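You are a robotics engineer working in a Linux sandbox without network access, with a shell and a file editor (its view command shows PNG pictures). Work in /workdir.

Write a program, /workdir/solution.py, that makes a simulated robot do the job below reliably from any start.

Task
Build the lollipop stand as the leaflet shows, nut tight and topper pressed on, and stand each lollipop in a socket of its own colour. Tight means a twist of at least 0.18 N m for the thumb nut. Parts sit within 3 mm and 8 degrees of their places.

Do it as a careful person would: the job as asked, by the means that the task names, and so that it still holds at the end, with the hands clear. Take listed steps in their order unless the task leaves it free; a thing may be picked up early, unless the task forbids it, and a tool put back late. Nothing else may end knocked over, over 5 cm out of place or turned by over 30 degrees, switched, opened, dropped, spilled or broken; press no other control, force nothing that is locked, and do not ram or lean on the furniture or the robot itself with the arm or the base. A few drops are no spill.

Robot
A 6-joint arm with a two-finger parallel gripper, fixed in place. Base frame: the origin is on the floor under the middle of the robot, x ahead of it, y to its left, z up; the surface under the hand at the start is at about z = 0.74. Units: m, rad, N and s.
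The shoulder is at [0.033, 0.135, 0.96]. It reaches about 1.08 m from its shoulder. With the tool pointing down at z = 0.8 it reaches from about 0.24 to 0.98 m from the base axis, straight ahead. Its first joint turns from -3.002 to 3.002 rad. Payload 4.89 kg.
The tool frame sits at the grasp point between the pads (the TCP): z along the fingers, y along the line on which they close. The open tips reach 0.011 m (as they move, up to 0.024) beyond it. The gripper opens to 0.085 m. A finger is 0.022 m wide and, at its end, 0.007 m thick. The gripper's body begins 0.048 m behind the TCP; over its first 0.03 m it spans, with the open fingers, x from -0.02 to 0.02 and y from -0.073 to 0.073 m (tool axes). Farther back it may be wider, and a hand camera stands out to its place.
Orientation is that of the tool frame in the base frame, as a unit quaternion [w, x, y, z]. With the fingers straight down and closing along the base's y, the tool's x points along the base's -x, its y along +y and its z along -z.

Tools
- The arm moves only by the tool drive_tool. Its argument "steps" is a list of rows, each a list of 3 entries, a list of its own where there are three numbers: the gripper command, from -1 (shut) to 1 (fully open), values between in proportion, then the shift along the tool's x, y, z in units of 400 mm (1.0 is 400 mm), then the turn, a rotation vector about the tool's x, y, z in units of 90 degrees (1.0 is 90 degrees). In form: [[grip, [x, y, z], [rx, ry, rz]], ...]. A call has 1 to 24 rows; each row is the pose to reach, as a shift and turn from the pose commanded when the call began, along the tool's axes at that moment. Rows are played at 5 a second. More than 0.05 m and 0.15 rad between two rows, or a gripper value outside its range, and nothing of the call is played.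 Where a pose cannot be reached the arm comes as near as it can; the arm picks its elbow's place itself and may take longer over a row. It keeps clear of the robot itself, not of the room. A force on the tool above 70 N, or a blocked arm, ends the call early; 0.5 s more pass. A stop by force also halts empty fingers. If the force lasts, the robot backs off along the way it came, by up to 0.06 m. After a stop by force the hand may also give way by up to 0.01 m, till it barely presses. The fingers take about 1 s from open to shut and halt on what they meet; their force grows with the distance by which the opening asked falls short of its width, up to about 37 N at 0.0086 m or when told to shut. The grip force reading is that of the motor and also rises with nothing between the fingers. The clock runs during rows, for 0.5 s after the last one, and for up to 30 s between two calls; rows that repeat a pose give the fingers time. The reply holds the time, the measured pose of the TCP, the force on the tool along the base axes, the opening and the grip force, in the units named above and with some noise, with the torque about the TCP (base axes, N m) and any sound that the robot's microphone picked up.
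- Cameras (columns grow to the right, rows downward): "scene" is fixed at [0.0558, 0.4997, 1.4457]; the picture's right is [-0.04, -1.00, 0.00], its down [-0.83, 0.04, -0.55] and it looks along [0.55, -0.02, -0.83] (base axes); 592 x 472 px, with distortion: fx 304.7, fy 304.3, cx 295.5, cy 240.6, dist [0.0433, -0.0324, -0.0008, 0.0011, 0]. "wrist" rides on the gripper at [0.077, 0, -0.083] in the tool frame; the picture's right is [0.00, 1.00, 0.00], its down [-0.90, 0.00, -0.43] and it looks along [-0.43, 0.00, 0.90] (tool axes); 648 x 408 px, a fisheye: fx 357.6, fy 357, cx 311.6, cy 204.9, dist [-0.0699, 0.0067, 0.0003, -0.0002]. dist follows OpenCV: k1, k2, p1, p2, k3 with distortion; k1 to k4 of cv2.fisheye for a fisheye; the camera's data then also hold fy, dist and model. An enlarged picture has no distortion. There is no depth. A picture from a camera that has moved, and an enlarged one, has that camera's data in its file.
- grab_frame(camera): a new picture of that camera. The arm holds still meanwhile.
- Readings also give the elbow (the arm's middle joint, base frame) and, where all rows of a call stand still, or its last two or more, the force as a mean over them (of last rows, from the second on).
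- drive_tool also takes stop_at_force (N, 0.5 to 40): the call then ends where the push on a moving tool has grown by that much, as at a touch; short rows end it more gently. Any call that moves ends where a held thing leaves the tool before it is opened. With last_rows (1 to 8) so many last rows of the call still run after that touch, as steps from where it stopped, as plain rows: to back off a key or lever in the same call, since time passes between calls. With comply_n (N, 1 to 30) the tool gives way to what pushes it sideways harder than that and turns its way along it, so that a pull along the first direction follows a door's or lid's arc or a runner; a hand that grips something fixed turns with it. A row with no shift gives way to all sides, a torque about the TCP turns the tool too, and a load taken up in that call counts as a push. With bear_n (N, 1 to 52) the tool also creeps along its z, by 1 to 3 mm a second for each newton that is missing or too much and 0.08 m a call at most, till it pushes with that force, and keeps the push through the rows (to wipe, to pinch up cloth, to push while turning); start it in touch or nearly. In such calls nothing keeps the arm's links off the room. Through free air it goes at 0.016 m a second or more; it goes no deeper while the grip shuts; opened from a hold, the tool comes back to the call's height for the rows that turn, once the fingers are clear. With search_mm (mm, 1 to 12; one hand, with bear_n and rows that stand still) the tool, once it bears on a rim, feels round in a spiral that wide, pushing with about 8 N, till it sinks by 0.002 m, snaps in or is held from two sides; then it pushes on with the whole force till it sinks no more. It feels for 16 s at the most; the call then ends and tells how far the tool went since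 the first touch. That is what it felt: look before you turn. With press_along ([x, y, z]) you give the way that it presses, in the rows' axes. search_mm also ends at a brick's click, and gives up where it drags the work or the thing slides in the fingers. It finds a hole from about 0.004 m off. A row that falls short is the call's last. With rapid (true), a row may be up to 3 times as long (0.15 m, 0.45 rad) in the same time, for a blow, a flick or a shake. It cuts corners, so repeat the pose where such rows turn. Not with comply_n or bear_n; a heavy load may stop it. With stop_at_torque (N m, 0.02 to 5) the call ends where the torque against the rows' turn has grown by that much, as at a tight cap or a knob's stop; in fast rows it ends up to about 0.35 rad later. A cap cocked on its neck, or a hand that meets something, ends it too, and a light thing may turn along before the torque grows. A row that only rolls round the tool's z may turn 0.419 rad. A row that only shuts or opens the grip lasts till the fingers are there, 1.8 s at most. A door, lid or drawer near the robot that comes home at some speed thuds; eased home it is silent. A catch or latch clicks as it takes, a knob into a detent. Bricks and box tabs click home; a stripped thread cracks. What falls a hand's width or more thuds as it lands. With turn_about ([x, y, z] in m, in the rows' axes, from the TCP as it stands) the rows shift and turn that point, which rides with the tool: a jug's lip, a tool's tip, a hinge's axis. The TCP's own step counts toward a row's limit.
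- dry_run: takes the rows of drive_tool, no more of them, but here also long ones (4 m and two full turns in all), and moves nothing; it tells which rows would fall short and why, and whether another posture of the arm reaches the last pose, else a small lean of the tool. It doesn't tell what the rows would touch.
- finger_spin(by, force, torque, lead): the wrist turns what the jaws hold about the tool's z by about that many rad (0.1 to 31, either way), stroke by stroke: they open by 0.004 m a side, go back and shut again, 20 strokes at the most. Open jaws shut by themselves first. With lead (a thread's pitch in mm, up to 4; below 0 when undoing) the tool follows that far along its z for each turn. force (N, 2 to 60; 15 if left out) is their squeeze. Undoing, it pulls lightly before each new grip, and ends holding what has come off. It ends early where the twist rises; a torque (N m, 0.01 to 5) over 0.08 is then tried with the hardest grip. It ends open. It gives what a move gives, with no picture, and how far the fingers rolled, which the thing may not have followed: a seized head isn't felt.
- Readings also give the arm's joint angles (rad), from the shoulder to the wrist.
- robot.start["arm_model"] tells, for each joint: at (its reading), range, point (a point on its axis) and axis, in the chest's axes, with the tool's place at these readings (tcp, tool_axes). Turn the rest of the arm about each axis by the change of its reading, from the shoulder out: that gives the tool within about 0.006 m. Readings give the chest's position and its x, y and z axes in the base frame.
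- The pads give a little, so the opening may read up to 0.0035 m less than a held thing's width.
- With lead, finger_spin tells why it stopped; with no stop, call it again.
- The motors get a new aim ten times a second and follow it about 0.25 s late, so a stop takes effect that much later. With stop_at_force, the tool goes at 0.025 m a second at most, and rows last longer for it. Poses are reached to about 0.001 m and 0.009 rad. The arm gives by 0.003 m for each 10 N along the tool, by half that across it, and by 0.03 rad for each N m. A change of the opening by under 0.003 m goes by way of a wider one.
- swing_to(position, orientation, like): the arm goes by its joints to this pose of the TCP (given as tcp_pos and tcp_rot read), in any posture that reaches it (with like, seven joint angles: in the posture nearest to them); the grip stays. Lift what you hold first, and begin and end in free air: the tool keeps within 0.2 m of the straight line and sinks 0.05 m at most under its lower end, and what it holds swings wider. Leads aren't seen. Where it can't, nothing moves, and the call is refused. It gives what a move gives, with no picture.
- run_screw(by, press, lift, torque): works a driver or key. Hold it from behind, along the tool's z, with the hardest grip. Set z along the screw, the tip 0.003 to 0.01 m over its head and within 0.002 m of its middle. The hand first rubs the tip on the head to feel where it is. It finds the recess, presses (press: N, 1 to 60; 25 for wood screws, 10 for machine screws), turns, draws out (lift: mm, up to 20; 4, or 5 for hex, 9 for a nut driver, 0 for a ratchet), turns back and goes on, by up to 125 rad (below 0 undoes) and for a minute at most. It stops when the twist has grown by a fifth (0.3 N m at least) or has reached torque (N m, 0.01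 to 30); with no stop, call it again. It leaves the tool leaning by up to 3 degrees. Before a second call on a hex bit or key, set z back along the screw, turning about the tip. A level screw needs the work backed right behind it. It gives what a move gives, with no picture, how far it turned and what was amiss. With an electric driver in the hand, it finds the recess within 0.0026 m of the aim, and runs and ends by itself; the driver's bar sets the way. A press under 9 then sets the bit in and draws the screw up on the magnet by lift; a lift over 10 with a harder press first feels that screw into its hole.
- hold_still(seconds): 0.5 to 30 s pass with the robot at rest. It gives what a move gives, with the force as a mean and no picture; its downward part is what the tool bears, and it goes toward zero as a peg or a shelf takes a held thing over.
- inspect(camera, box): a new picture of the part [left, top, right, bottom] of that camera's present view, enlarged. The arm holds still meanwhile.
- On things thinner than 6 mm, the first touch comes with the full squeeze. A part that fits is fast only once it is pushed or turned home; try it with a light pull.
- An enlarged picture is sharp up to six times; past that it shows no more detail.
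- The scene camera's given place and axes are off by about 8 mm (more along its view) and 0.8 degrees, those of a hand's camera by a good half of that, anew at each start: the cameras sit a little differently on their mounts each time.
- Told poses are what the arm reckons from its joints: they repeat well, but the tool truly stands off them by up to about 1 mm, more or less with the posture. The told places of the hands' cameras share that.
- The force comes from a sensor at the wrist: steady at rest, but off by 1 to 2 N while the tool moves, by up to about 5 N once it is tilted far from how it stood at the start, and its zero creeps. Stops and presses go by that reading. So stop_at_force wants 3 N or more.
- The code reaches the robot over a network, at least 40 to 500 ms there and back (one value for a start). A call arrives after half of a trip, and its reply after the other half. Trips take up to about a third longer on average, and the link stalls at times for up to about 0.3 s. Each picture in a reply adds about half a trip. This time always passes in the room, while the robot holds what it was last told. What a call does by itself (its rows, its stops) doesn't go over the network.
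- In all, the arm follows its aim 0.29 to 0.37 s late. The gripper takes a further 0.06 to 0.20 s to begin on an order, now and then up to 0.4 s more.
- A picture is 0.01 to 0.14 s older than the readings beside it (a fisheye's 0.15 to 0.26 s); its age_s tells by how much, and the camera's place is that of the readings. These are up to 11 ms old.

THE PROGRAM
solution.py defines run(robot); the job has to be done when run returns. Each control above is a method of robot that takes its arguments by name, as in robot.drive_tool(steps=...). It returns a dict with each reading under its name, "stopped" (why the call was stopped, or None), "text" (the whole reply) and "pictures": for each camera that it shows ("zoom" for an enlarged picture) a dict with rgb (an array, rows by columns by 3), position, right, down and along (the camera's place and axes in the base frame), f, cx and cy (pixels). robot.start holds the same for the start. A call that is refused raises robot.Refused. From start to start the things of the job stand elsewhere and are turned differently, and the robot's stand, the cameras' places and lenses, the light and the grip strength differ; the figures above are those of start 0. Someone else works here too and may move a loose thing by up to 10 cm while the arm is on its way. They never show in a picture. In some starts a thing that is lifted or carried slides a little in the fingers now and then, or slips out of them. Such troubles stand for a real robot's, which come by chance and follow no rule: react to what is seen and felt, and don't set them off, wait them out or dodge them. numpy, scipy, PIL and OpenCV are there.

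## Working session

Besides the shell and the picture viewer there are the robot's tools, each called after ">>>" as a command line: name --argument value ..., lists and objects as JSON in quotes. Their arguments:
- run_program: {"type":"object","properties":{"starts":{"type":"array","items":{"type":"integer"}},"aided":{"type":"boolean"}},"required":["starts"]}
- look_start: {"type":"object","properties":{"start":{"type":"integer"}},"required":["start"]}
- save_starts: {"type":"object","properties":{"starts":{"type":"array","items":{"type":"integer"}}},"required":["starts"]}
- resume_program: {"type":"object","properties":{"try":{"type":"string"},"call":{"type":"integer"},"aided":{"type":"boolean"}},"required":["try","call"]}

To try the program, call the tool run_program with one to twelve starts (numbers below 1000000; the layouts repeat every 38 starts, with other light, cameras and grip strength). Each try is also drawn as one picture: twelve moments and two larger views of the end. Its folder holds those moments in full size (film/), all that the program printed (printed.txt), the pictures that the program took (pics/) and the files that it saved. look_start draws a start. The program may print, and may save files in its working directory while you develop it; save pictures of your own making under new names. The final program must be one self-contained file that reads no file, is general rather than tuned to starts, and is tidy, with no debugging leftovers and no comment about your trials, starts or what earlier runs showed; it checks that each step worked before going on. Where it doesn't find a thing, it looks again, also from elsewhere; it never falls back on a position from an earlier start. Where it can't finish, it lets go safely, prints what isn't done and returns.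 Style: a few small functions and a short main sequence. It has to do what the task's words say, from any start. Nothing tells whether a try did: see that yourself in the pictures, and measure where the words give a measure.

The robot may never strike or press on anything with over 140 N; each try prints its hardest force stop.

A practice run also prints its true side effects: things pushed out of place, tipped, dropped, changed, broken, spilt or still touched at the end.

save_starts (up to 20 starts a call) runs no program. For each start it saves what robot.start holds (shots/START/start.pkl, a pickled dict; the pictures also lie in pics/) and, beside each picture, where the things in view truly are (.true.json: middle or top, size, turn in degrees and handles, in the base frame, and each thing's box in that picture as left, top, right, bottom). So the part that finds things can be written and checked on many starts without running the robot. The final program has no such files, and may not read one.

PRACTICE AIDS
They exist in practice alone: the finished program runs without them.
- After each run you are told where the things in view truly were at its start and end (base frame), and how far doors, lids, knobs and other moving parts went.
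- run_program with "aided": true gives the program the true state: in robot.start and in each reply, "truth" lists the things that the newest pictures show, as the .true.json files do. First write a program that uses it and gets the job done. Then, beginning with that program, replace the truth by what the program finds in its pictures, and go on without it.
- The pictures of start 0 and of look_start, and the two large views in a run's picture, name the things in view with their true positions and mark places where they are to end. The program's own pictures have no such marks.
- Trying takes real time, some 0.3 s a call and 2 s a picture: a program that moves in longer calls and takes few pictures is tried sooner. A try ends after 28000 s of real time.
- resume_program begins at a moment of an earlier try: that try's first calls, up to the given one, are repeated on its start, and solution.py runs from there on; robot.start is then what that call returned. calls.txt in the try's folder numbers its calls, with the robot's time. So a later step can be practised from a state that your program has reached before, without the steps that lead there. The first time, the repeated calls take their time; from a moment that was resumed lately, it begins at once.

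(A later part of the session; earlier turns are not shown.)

>>> run_program --starts '[1111,1228,1267,1384,1462,2047,1500,1601]' --aided true

```text
start 1111: the program ran to its end; ended at 1447 s after 720 calls; force stops 0; side effects: none; picture: runs/041_start1111/film.png
truly, at the start (base frame, m): stand foot middle [0.482, 0.554, 0.837], turned -130.0 degrees; large tier middle [0.135, 0.517, 0.755], turned -132.0 degrees; small tier middle [0.43, 0.809, 0.755], turned 67.0 degrees; short sleeve middle [0.094, 0.711, 0.755], turned -125.0 degrees; long sleeve middle [0.0, 0.699, 0.77], turned -33.0 degrees; collar middle [-0.011, 0.641, 0.744], turned 150.0 degrees; lollipop middle [0.554, 0.133, 0.748], turned 42.0 degrees; lollipop middle [0.444, 0.369, 0.748], turned 40.0 degrees; lollipop middle [0.596, 0.397, 0.753], turned -25.0 degrees; lollipop middle [0.522, 0.233, 0.752], turned -60.0 degrees; lollipop middle [0.673, 0.428, 0.748], turned 44.0 degrees; lollipop middle [0.664, 0.154, 0.752], turned 32.0 degrees; lollipop middle [0.509, 0.405, 0.748], turned 133.0 degrees; lollipop middle [0.342, 0.343, 0.748], turned 82.0 degrees; lollipop middle [0.827, 0.211, 0.748], turned 5.0 degrees; lollipop middle [0.305, 0.241, 0.748], turned -10.0 degrees
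truly, at the end (base frame, m): stand foot middle [0.482, 0.554, 0.837], turned -130.0 degrees; large tier middle [0.482, 0.554, 0.795], turned -130.0 degrees; small tier middle [0.482, 0.553, 0.885], turned 50.0 degrees; long sleeve middle [0.482, 0.554, 0.84], turned 78.0 degrees; collar middle [0.421, 0.59, 0.789], turned 122.0 degrees; lollipop middle [0.554, 0.133, 0.748], turned 42.0 degrees; lollipop middle [0.444, 0.369, 0.748], turned 40.0 degrees; lollipop middle [0.596, 0.397, 0.753], turned -25.0 degrees; lollipop middle [0.522, 0.233, 0.752], turned -60.0 degrees; lollipop middle [0.673, 0.428, 0.748], turned 44.0 degrees; lollipop middle [0.664, 0.154, 0.752], turned 32.0 degrees; lollipop middle [0.509, 0.405, 0.748], turned 133.0 degrees; lollipop middle [0.342, 0.343, 0.748], turned 82.0 degrees; lollipop middle [0.827, 0.211, 0.748], turned 5.0 degrees; lollipop middle [0.305, 0.241, 0.748], turned -10.0 degrees; thumb nut middle [0.132, 0.896, 0.747], turned 73.0 degrees
Not done: there is no way to bring the collar to its place. Still to place: collar, thumb nut, topper, green lollipop, green lollipop, yellow lollipop, yellow lollipop, red lollipop, red lollipop, orange lollipop, orange lollipop, purple lollipop, purple lollipop.

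start 1228: the program ran to its end; ended at 2396 s after 1265 calls; force stops 0; side effects: none; picture: runs/041_start1228/film.png
truly, at the start (base frame, m): stand foot middle [0.533, 0.493, 0.837], turned -42.0 degrees; large tier middle [0.253, 0.531, 0.755], turned 133.0 degrees; small tier middle [0.612, 0.807, 0.755], turned 82.0 degrees; short sleeve middle [0.06, 0.775, 0.751], turned 146.0 degrees; long sleeve middle [0.198, 0.686, 0.77], turned 168.0 degrees; collar middle [0.41, 0.704, 0.744], turned 0.0 degrees; lollipop middle [0.712, 0.48, 0.748], turned 106.0 degrees; lollipop middle [0.724, 0.121, 0.748], turned 114.0 degrees; lollipop middle [0.777, 0.405, 0.748], turned -154.0 degrees; lollipop middle [0.545, 0.215, 0.748], turned 139.0 degrees; lollipop middle [0.703, 0.327, 0.756], turned 85.0 degrees; lollipop middle [0.843, 0.276, 0.753], turned -153.0 degrees; lollipop middle [0.638, 0.271, 0.752], turned 67.0 degrees; lollipop middle [0.478, 0.313, 0.748], turned -29.0 degrees; lollipop middle [0.647, 0.57, 0.748], turned 97.0 degrees; lollipop middle [0.407, 0.392, 0.748], turned -7.0 degrees
truly, at the end (base frame, m): stand foot middle [0.533, 0.493, 0.837], turned -43.0 degrees; large tier middle [0.533, 0.493, 0.795], turned 135.0 degrees; small tier middle [0.533, 0.493, 0.884], turned 132.0 degrees; collar middle [0.533, 0.494, 0.903], turned -49.0 degrees; lollipop middle [0.482, 0.548, 0.832], turned 39.0 degrees; lollipop middle [0.46, 0.476, 0.832], turned -65.0 degrees; lollipop middle [0.511, 0.422, 0.832], turned -165.0 degrees; lollipop middle [0.584, 0.438, 0.832], turned -129.0 degrees; lollipop middle [0.608, 0.513, 0.832], turned -101.0 degrees; lollipop middle [0.529, 0.45, 0.921], turned -174.0 degrees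; lollipop middle [0.49, 0.498, 0.921], turned 77.0 degrees; lollipop middle [0.536, 0.538, 0.921], turned 26.0 degrees; thumb nut middle [0.533, 0.493, 0.914], turned -165.0 degrees; ball topper middle [0.533, 0.493, 0.963], turned -162.0 degrees
Not done: not every socket has its lollipop. Still to place: purple lollipop.

start 1267: the program ran to its end; ended at 412 s after 226 calls; force stops 0; side effects: none; picture: runs/041_start1267/film.png
truly, at the start (base frame, m): stand foot middle [0.376, 0.383, 0.837], turned -95.0 degrees; large tier middle [0.105, 0.591, 0.755], turned 175.0 degrees; small tier middle [0.457, 0.726, 0.755], turned -144.0 degrees; short sleeve middle [0.356, 0.55, 0.751], turned 126.0 degrees; long sleeve middle [-0.003, 0.786, 0.77], turned -145.0 degrees; collar middle [0.273, 0.734, 0.744], turned 54.0 degrees; lollipop middle [0.57, 0.49, 0.748], turned -48.0 degrees; lollipop middle [0.462, 0.525, 0.748], turned 70.0 degrees; lollipop middle [0.655, 0.195, 0.752], turned -29.0 degrees; lollipop middle [0.678, 0.4, 0.75], turned 167.0 degrees; lollipop middle [0.307, 0.515, 0.748], turned -155.0 degrees; lollipop middle [0.703, 0.282, 0.754], turned -83.0 degrees; lollipop middle [0.741, 0.15, 0.748], turned -54.0 degrees; lollipop middle [0.575, 0.294, 0.756], turned -99.0 degrees; lollipop middle [0.575, 0.667, 0.748], turned 8.0 degrees; lollipop middle [0.503, 0.079, 0.748], turned -173.0 degrees
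truly, at the end (base frame, m): stand foot middle [0.376, 0.382, 0.837], turned -95.0 degrees; large tier middle [0.275, 0.494, 0.761], turned 125.0 degrees; small tier middle [0.457, 0.726, 0.755], turned -144.0 degrees; short sleeve middle [0.377, 0.382, 0.769], turned 151.0 degrees; long sleeve middle [-0.003, 0.786, 0.77], turned -145.0 degrees; collar middle [0.273, 0.734, 0.744], turned 54.0 degrees; lollipop middle [0.57, 0.49, 0.748], turned -48.0 degrees; lollipop middle [0.452, 0.466, 0.749], turned 25.0 degrees; lollipop middle [0.655, 0.195, 0.752], turned -29.0 degrees; lollipop middle [0.678, 0.4, 0.75], turned 167.0 degrees; lollipop middle [0.4, 0.518, 0.749], turned 83.0 degrees; lollipop middle [0.703, 0.282, 0.754], turned -83.0 degrees; lollipop middle [0.741, 0.15, 0.748], turned -54.0 degrees; lollipop middle [0.575, 0.294, 0.756], turned -99.0 degrees; lollipop middle [0.575, 0.667, 0.748], turned 8.0 degrees; lollipop middle [0.503, 0.079, 0.748], turned -173.0 degrees
Not done: the large tier is not in sight. Still to place: large tier, long sleeve, small tier, collar, thumb nut, topper, green lollipop, green lollipop, yellow lollipop, yellow lollipop, red lollipop, red lollipop, orange lollipop, orange lollipop, purple lollipop, purple lollipop.

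start 1384: the program ran to its end; ended at 2519 s after 1142 calls; force stops 0; side effects: lolly on the floor; picture: runs/041_start1384/film.png
truly, at the start (base frame, m): stand foot middle [0.324, 0.356, 0.837], turned -150.0 degrees; large tier middle [0.26, 0.612, 0.755], turned -55.0 degrees; small tier middle [0.42, 0.772, 0.755], turned 122.0 degrees; short sleeve middle [0.187, 0.475, 0.751], turned 123.0 degrees; long sleeve middle [0.135, 0.815, 0.77], turned -125.0 degrees; collar middle [0.527, 0.562, 0.744], turned -106.0 degrees; lollipop middle [0.809, 0.153, 0.748], turned 117.0 degrees; lollipop middle [0.623, 0.386, 0.752], turned -171.0 degrees; lollipop middle [0.73, 0.057, 0.748], turned -52.0 degrees; lollipop middle [0.601, 0.095, 0.748], turned -103.0 degrees; lollipop middle [0.683, 0.187, 0.754], turned -138.0 degrees; lollipop middle [0.503, 0.407, 0.748], turned 27.0 degrees; lollipop middle [0.412, 0.544, 0.748], turned -24.0 degrees; lollipop middle [0.569, 0.48, 0.748], turned -138.0 degrees; lollipop middle [0.602, 0.52, 0.748], turned 39.0 degrees; lollipop middle [0.717, 0.229, 0.755], turned -123.0 degrees
truly, at the end (base frame, m): stand foot middle [0.353, 0.392, 0.837], turned -155.0 degrees; large tier middle [0.353, 0.392, 0.795], turned 22.0 degrees; small tier middle [0.353, 0.392, 0.884], turned 20.0 degrees; long sleeve middle [0.352, 0.392, 0.84], turned -92.0 degrees; collar middle [0.353, 0.392, 0.903], turned -133.0 degrees; lollipop middle [0.285, 0.361, 0.832], turned -126.0 degrees; lollipop middle [0.366, 0.466, 0.832], turned 18.0 degrees; lollipop middle [0.423, 0.418, 0.832], turned -93.0 degrees; lollipop middle [0.339, 0.317, 0.832], turned 167.0 degrees; lollipop middle [0.292, 0.435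, 0.832], turned -104.0 degrees; lollipop middle [0.369, 0.43, 0.921], turned 105.0 degrees; lollipop middle [0.313, 0.408, 0.921], turned -105.0 degrees; lollipop middle [0.333, 0.35, 0.921], turned 151.0 degrees; lollipop middle [0.391, 0.375, 0.921], turned -106.0 degrees; thumb nut middle [0.353, 0.392, 0.914], turned 38.0 degrees; ball topper middle [0.353, 0.392, 0.963], turned 72.0 degrees
Not done: not every socket has its lollipop. Still to place: green lollipop.

start 1462: the program ran to its end; ended at 552 s after 282 calls; force stops 0; side effects: long sleeve on the floor; picture: runs/041_start1462/film.png
truly, at the start (base frame, m): stand foot middle [0.382, 0.345, 0.837], turned 49.0 degrees; large tier middle [0.196, 0.568, 0.755], turned -59.0 degrees; small tier middle [0.476, 0.481, 0.755], turned 27.0 degrees; short sleeve middle [0.066, 0.731, 0.751], turned 2.0 degrees; long sleeve middle [0.232, 0.312, 0.77], turned 93.0 degrees; collar middle [0.416, 0.59, 0.744], turned 137.0 degrees; lollipop middle [0.58, 0.377, 0.752], turned 169.0 degrees; lollipop middle [0.266, 0.431, 0.748], turned 86.0 degrees; lollipop middle [0.546, 0.379, 0.748], turned -18.0 degrees; lollipop middle [0.469, 0.167, 0.748], turned -37.0 degrees; lollipop middle [0.737, 0.26, 0.756], turned -141.0 degrees; lollipop middle [0.635, 0.17, 0.754], turned 129.0 degrees; lollipop middle [0.54, 0.105, 0.748], turned 159.0 degrees; lollipop middle [0.625, 0.241, 0.756], turned 51.0 degrees; lollipop middle [0.703, 0.406, 0.748], turned -167.0 degrees; lollipop middle [0.655, 0.387, 0.753], turned -7.0 degrees
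truly, at the end (base frame, m): stand foot middle [0.383, 0.345, 0.837], turned 49.0 degrees; large tier middle [0.383, 0.346, 0.795], turned -129.0 degrees; small tier middle [0.476, 0.481, 0.755], turned 27.0 degrees; collar middle [0.416, 0.59, 0.744], turned 137.0 degrees; lollipop middle [0.58, 0.377, 0.752], turned 169.0 degrees; lollipop middle [0.266, 0.431, 0.748], turned 86.0 degrees; lollipop middle [0.546, 0.379, 0.748], turned -18.0 degrees; lollipop middle [0.469, 0.167, 0.748], turned -37.0 degrees; lollipop middle [0.737, 0.26, 0.756], turned -141.0 degrees; lollipop middle [0.635, 0.17, 0.754], turned 129.0 degrees; lollipop middle [0.54, 0.105, 0.748], turned 159.0 degrees; lollipop middle [0.625, 0.241, 0.756], turned 51.0 degrees; lollipop middle [0.703, 0.406, 0.748], turned -167.0 degrees; lollipop middle [0.655, 0.387, 0.753], turned -7.0 degrees; thumb nut middle [0.621, 0.644, 0.747], turned 100.0 degrees; ball topper middle [0.17, 0.876, 0.778], turned -9.0 degrees
Not done: the long sleeve is not in sight. Still to place: long sleeve, small tier, collar, thumb nut, topper, green lollipop, green lollipop, yellow lollipop, yellow lollipop, red lollipop, red lollipop, orange lollipop, orange lollipop, purple lollipop, purple lollipop.

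start 2047: the program ran to its end; ended at 1604 s after 699 calls; force stops 0; side effects: none; picture: runs/041_start2047/film.png
truly, at the start (base frame, m): stand foot middle [0.587, 0.446, 0.837], turned -45.0 degrees; large tier middle [0.239, 0.521, 0.755], turned 58.0 degrees; small tier middle [0.524, 0.752, 0.755], turned -12.0 degrees; short sleeve middle [0.425, 0.435, 0.751], turned -15.0 degrees; long sleeve middle [0.679, 0.573, 0.77], turned -146.0 degrees; collar middle [0.689, 0.636, 0.744], turned 58.0 degrees; lollipop middle [0.73, 0.043, 0.748], turned 113.0 degrees; lollipop middle [0.743, 0.524, 0.748], turned -67.0 degrees; lollipop middle [0.769, 0.203, 0.756], turned -154.0 degrees; lollipop middle [0.632, 0.234, 0.748], turned 73.0 degrees; lollipop middle [0.652, 0.302, 0.752], turned -64.0 degrees; lollipop middle [0.728, 0.373, 0.753], turned 14.0 degrees; lollipop middle [0.429, 0.302, 0.748], turned 16.0 degrees; lollipop middle [0.54, 0.276, 0.748], turned -64.0 degrees; lollipop middle [0.574, 0.17, 0.748], turned -137.0 degrees; lollipop middle [0.661, 0.114, 0.748], turned 41.0 degrees
truly, at the end (base frame, m): stand foot middle [0.586, 0.446, 0.837], turned -49.0 degrees; large tier middle [0.586, 0.446, 0.795], turned -53.0 degrees; small tier middle [0.586, 0.446, 0.884], turned -54.0 degrees; long sleeve middle [0.585, 0.447, 0.84], turned -151.0 degrees; collar middle [0.585, 0.446, 0.903], turned 22.0 degrees; lollipop middle [0.632, 0.387, 0.832], turned -127.0 degrees; lollipop middle [0.51, 0.44, 0.831], turned 110.0 degrees; lollipop middle [0.558, 0.375, 0.832], turned 153.0 degrees; lollipop middle [0.537, 0.506, 0.832], turned 60.0 degrees; lollipop middle [0.659, 0.455, 0.832], turned -83.0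 degrees; lollipop middle [0.615, 0.518, 0.832], turned -48.0 degrees; lollipop middle [0.545, 0.452, 0.921], turned -15.0 degrees; lollipop middle [0.577, 0.402, 0.921], turned -110.0 degrees; lollipop middle [0.63, 0.441, 0.921], turned -58.0 degrees; lollipop middle [0.59, 0.489, 0.921], turned 100.0 degrees; thumb nut middle [0.586, 0.446, 0.914], turned -104.0 degrees

start 1500: the program ran to its end; ended at 501 s after 225 calls; force stops 0; side effects: none; picture: runs/041_start1500/film.png
truly, at the start (base frame, m): stand foot middle [0.382, 0.345, 0.837], turned 49.0 degrees; large tier middle [0.196, 0.568, 0.755], turned -59.0 degrees; small tier middle [0.476, 0.481, 0.755], turned 27.0 degrees; short sleeve middle [0.066, 0.731, 0.751], turned 2.0 degrees; long sleeve middle [0.232, 0.312, 0.77], turned 93.0 degrees; collar middle [0.416, 0.59, 0.744], turned 137.0 degrees; lollipop middle [0.58, 0.377, 0.752], turned 169.0 degrees; lollipop middle [0.266, 0.431, 0.748], turned 86.0 degrees; lollipop middle [0.546, 0.379, 0.748], turned -18.0 degrees; lollipop middle [0.469, 0.167, 0.748], turned -37.0 degrees; lollipop middle [0.737, 0.26, 0.756], turned -141.0 degrees; lollipop middle [0.635, 0.17, 0.754], turned 129.0 degrees; lollipop middle [0.54, 0.105, 0.748], turned 159.0 degrees; lollipop middle [0.625, 0.241, 0.756], turned 51.0 degrees; lollipop middle [0.703, 0.406, 0.748], turned -167.0 degrees; lollipop middle [0.655, 0.387, 0.753], turned -7.0 degrees
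truly, at the end (base frame, m): stand foot middle [0.382, 0.344, 0.837], turned 49.0 degrees; large tier middle [0.381, 0.344, 0.795], turned -131.0 degrees; small tier middle [0.382, 0.344, 0.885], turned -131.0 degrees; long sleeve middle [0.382, 0.345, 0.84], turned 94.0 degrees; collar middle [0.382, 0.344, 0.904], turned 117.0 degrees; lollipop middle [0.58, 0.377, 0.752], turned 169.0 degrees; lollipop middle [0.266, 0.431, 0.748], turned 86.0 degrees; lollipop middle [0.546, 0.379, 0.748], turned -18.0 degrees; lollipop middle [0.469, 0.167, 0.748], turned -37.0 degrees; lollipop middle [0.737, 0.26, 0.756], turned -141.0 degrees; lollipop middle [0.635, 0.17, 0.754], turned 129.0 degrees; lollipop middle [0.54, 0.105, 0.748], turned 159.0 degrees; lollipop middle [0.625, 0.241, 0.756], turned 51.0 degrees; lollipop middle [0.703, 0.406, 0.748], turned -167.0 degrees; lollipop middle [0.655, 0.387, 0.753], turned -7.0 degrees; thumb nut middle [0.396, 0.444, 0.747], turned 114.0 degrees
Not done: there is no way to bring the thumb nut to its place. Still to place: thumb nut, topper, green lollipop, green lollipop, yellow lollipop, yellow lollipop, red lollipop, red lollipop, orange lollipop, orange lollipop, purple lollipop, purple lollipop.

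start 1601: the program ran to its end; ended at 729 s after 373 calls; force stops 0; side effects: none; picture: runs/041_start1601/film.png
truly, at the start (base frame, m): stand foot middle [0.573, 0.377, 0.837], turned 50.0 degrees; large tier middle [0.336, 0.527, 0.755], turned -45.0 degrees; small tier middle [0.26, 0.884, 0.755], turned -102.0 degrees; short sleeve middle [0.172, 0.797, 0.751], turned -48.0 degrees; long sleeve middle [0.432, 0.607, 0.77], turned 28.0 degrees; collar middle [0.286, 0.402, 0.744], turned -63.0 degrees; lollipop middle [0.76, 0.235, 0.752], turned 89.0 degrees; lollipop middle [0.657, 0.119, 0.752], turned -57.0 degrees; lollipop middle [0.408, 0.171, 0.748], turned 124.0 degrees; lollipop middle [0.86, 0.21, 0.748], turned 138.0 degrees; lollipop middle [0.728, 0.064, 0.752], turned -35.0 degrees; lollipop middle [0.693, 0.298, 0.753], turned -19.0 degrees; lollipop middle [0.512, 0.524, 0.748], turned 56.0 degrees; lollipop middle [0.343, 0.322, 0.748], turned 94.0 degrees; lollipop middle [0.921, 0.134, 0.748], turned 111.0 degrees; lollipop middle [0.837, 0.285, 0.748], turned 62.0 degrees
truly, at the end (base frame, m): stand foot middle [0.573, 0.377, 0.837], turned 50.0 degrees; large tier middle [0.574, 0.377, 0.795], turned -131.0 degrees; small tier middle [0.573, 0.378, 0.885], turned -131.0 degrees; long sleeve middle [0.573, 0.377, 0.84], turned 66.0 degrees; collar middle [0.573, 0.378, 0.904], turned -85.0 degrees; lollipop middle [0.76, 0.235, 0.752], turned 89.0 degrees; lollipop middle [0.657, 0.119, 0.752], turned -57.0 degrees; lollipop middle [0.408, 0.171, 0.748], turned 124.0 degrees; lollipop middle [0.86, 0.21, 0.748], turned 138.0 degrees; lollipop middle [0.728, 0.064, 0.752], turned -35.0 degrees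; lollipop middle [0.693, 0.298, 0.753], turned -19.0 degrees; lollipop middle [0.512, 0.524, 0.748], turned 56.0 degrees; lollipop middle [0.343, 0.322, 0.748], turned 94.0 degrees; lollipop middle [0.921, 0.134, 0.748], turned 111.0 degrees; lollipop middle [0.838, 0.27, 0.749], turned -76.0 degrees; thumb nut middle [0.548, 0.137, 0.754], turned -74.0 degrees
Not done: the thumb nut is not in sight. Still to place: thumb nut, topper, green lollipop, green lollipop, yellow lollipop, yellow lollipop, red lollipop, red lollipop, orange lollipop, orange lollipop, purple lollipop, purple lollipop.
```

```bash
cd /workdir; wc -l dev/src/*.py; cat dev/build.sh; cat dev/sum.sh
```

```text
  119 dev/src/00_head.py
  216 dev/src/10_models.py
  197 dev/src/20_vision.py
  253 dev/src/30_detect.py
  241 dev/src/40_plan.py
  115 dev/src/50_arm.py
  245 dev/src/55_scene.py
  490 dev/src/60_job.py
 1876 total
#!/bin/bash
# usage: build.sh [extra files appended]  -> /workdir/solution.py
cd /workdir; cat dev/src/*.py "$@" > solution.py; python3 -m py_compile solution.py && wc -l solution.py
#!/bin/bash
for d in /workdir/runs/$1_*; do echo "== $(basename $d) $(grep END $d/log.txt | cut -c1-70)"; grep -E '!!|\?\?|Error' $d/log.txt | sed -e 's/ lollipop/-l/g' -e 's/  */ /g' -e 's/\[ /[/g' -e 's/\.[0-9]\] /] /' -e 's/ raised.*\]//' -e 's/TROUBLE the //' | cut -c1-100 | head -${2:-14}; grep -E 'twist (True|False)' $d/log.txt | sed -e 's/.*twist/ twist/' -e 's/0\.//g' -e 's/,//g' | awk '{printf " %s %s n=%d ...", $1,$2,NF-2; for(i=NF-9;i<=NF;i++) printf " %s",$i; print ""}'; done
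```

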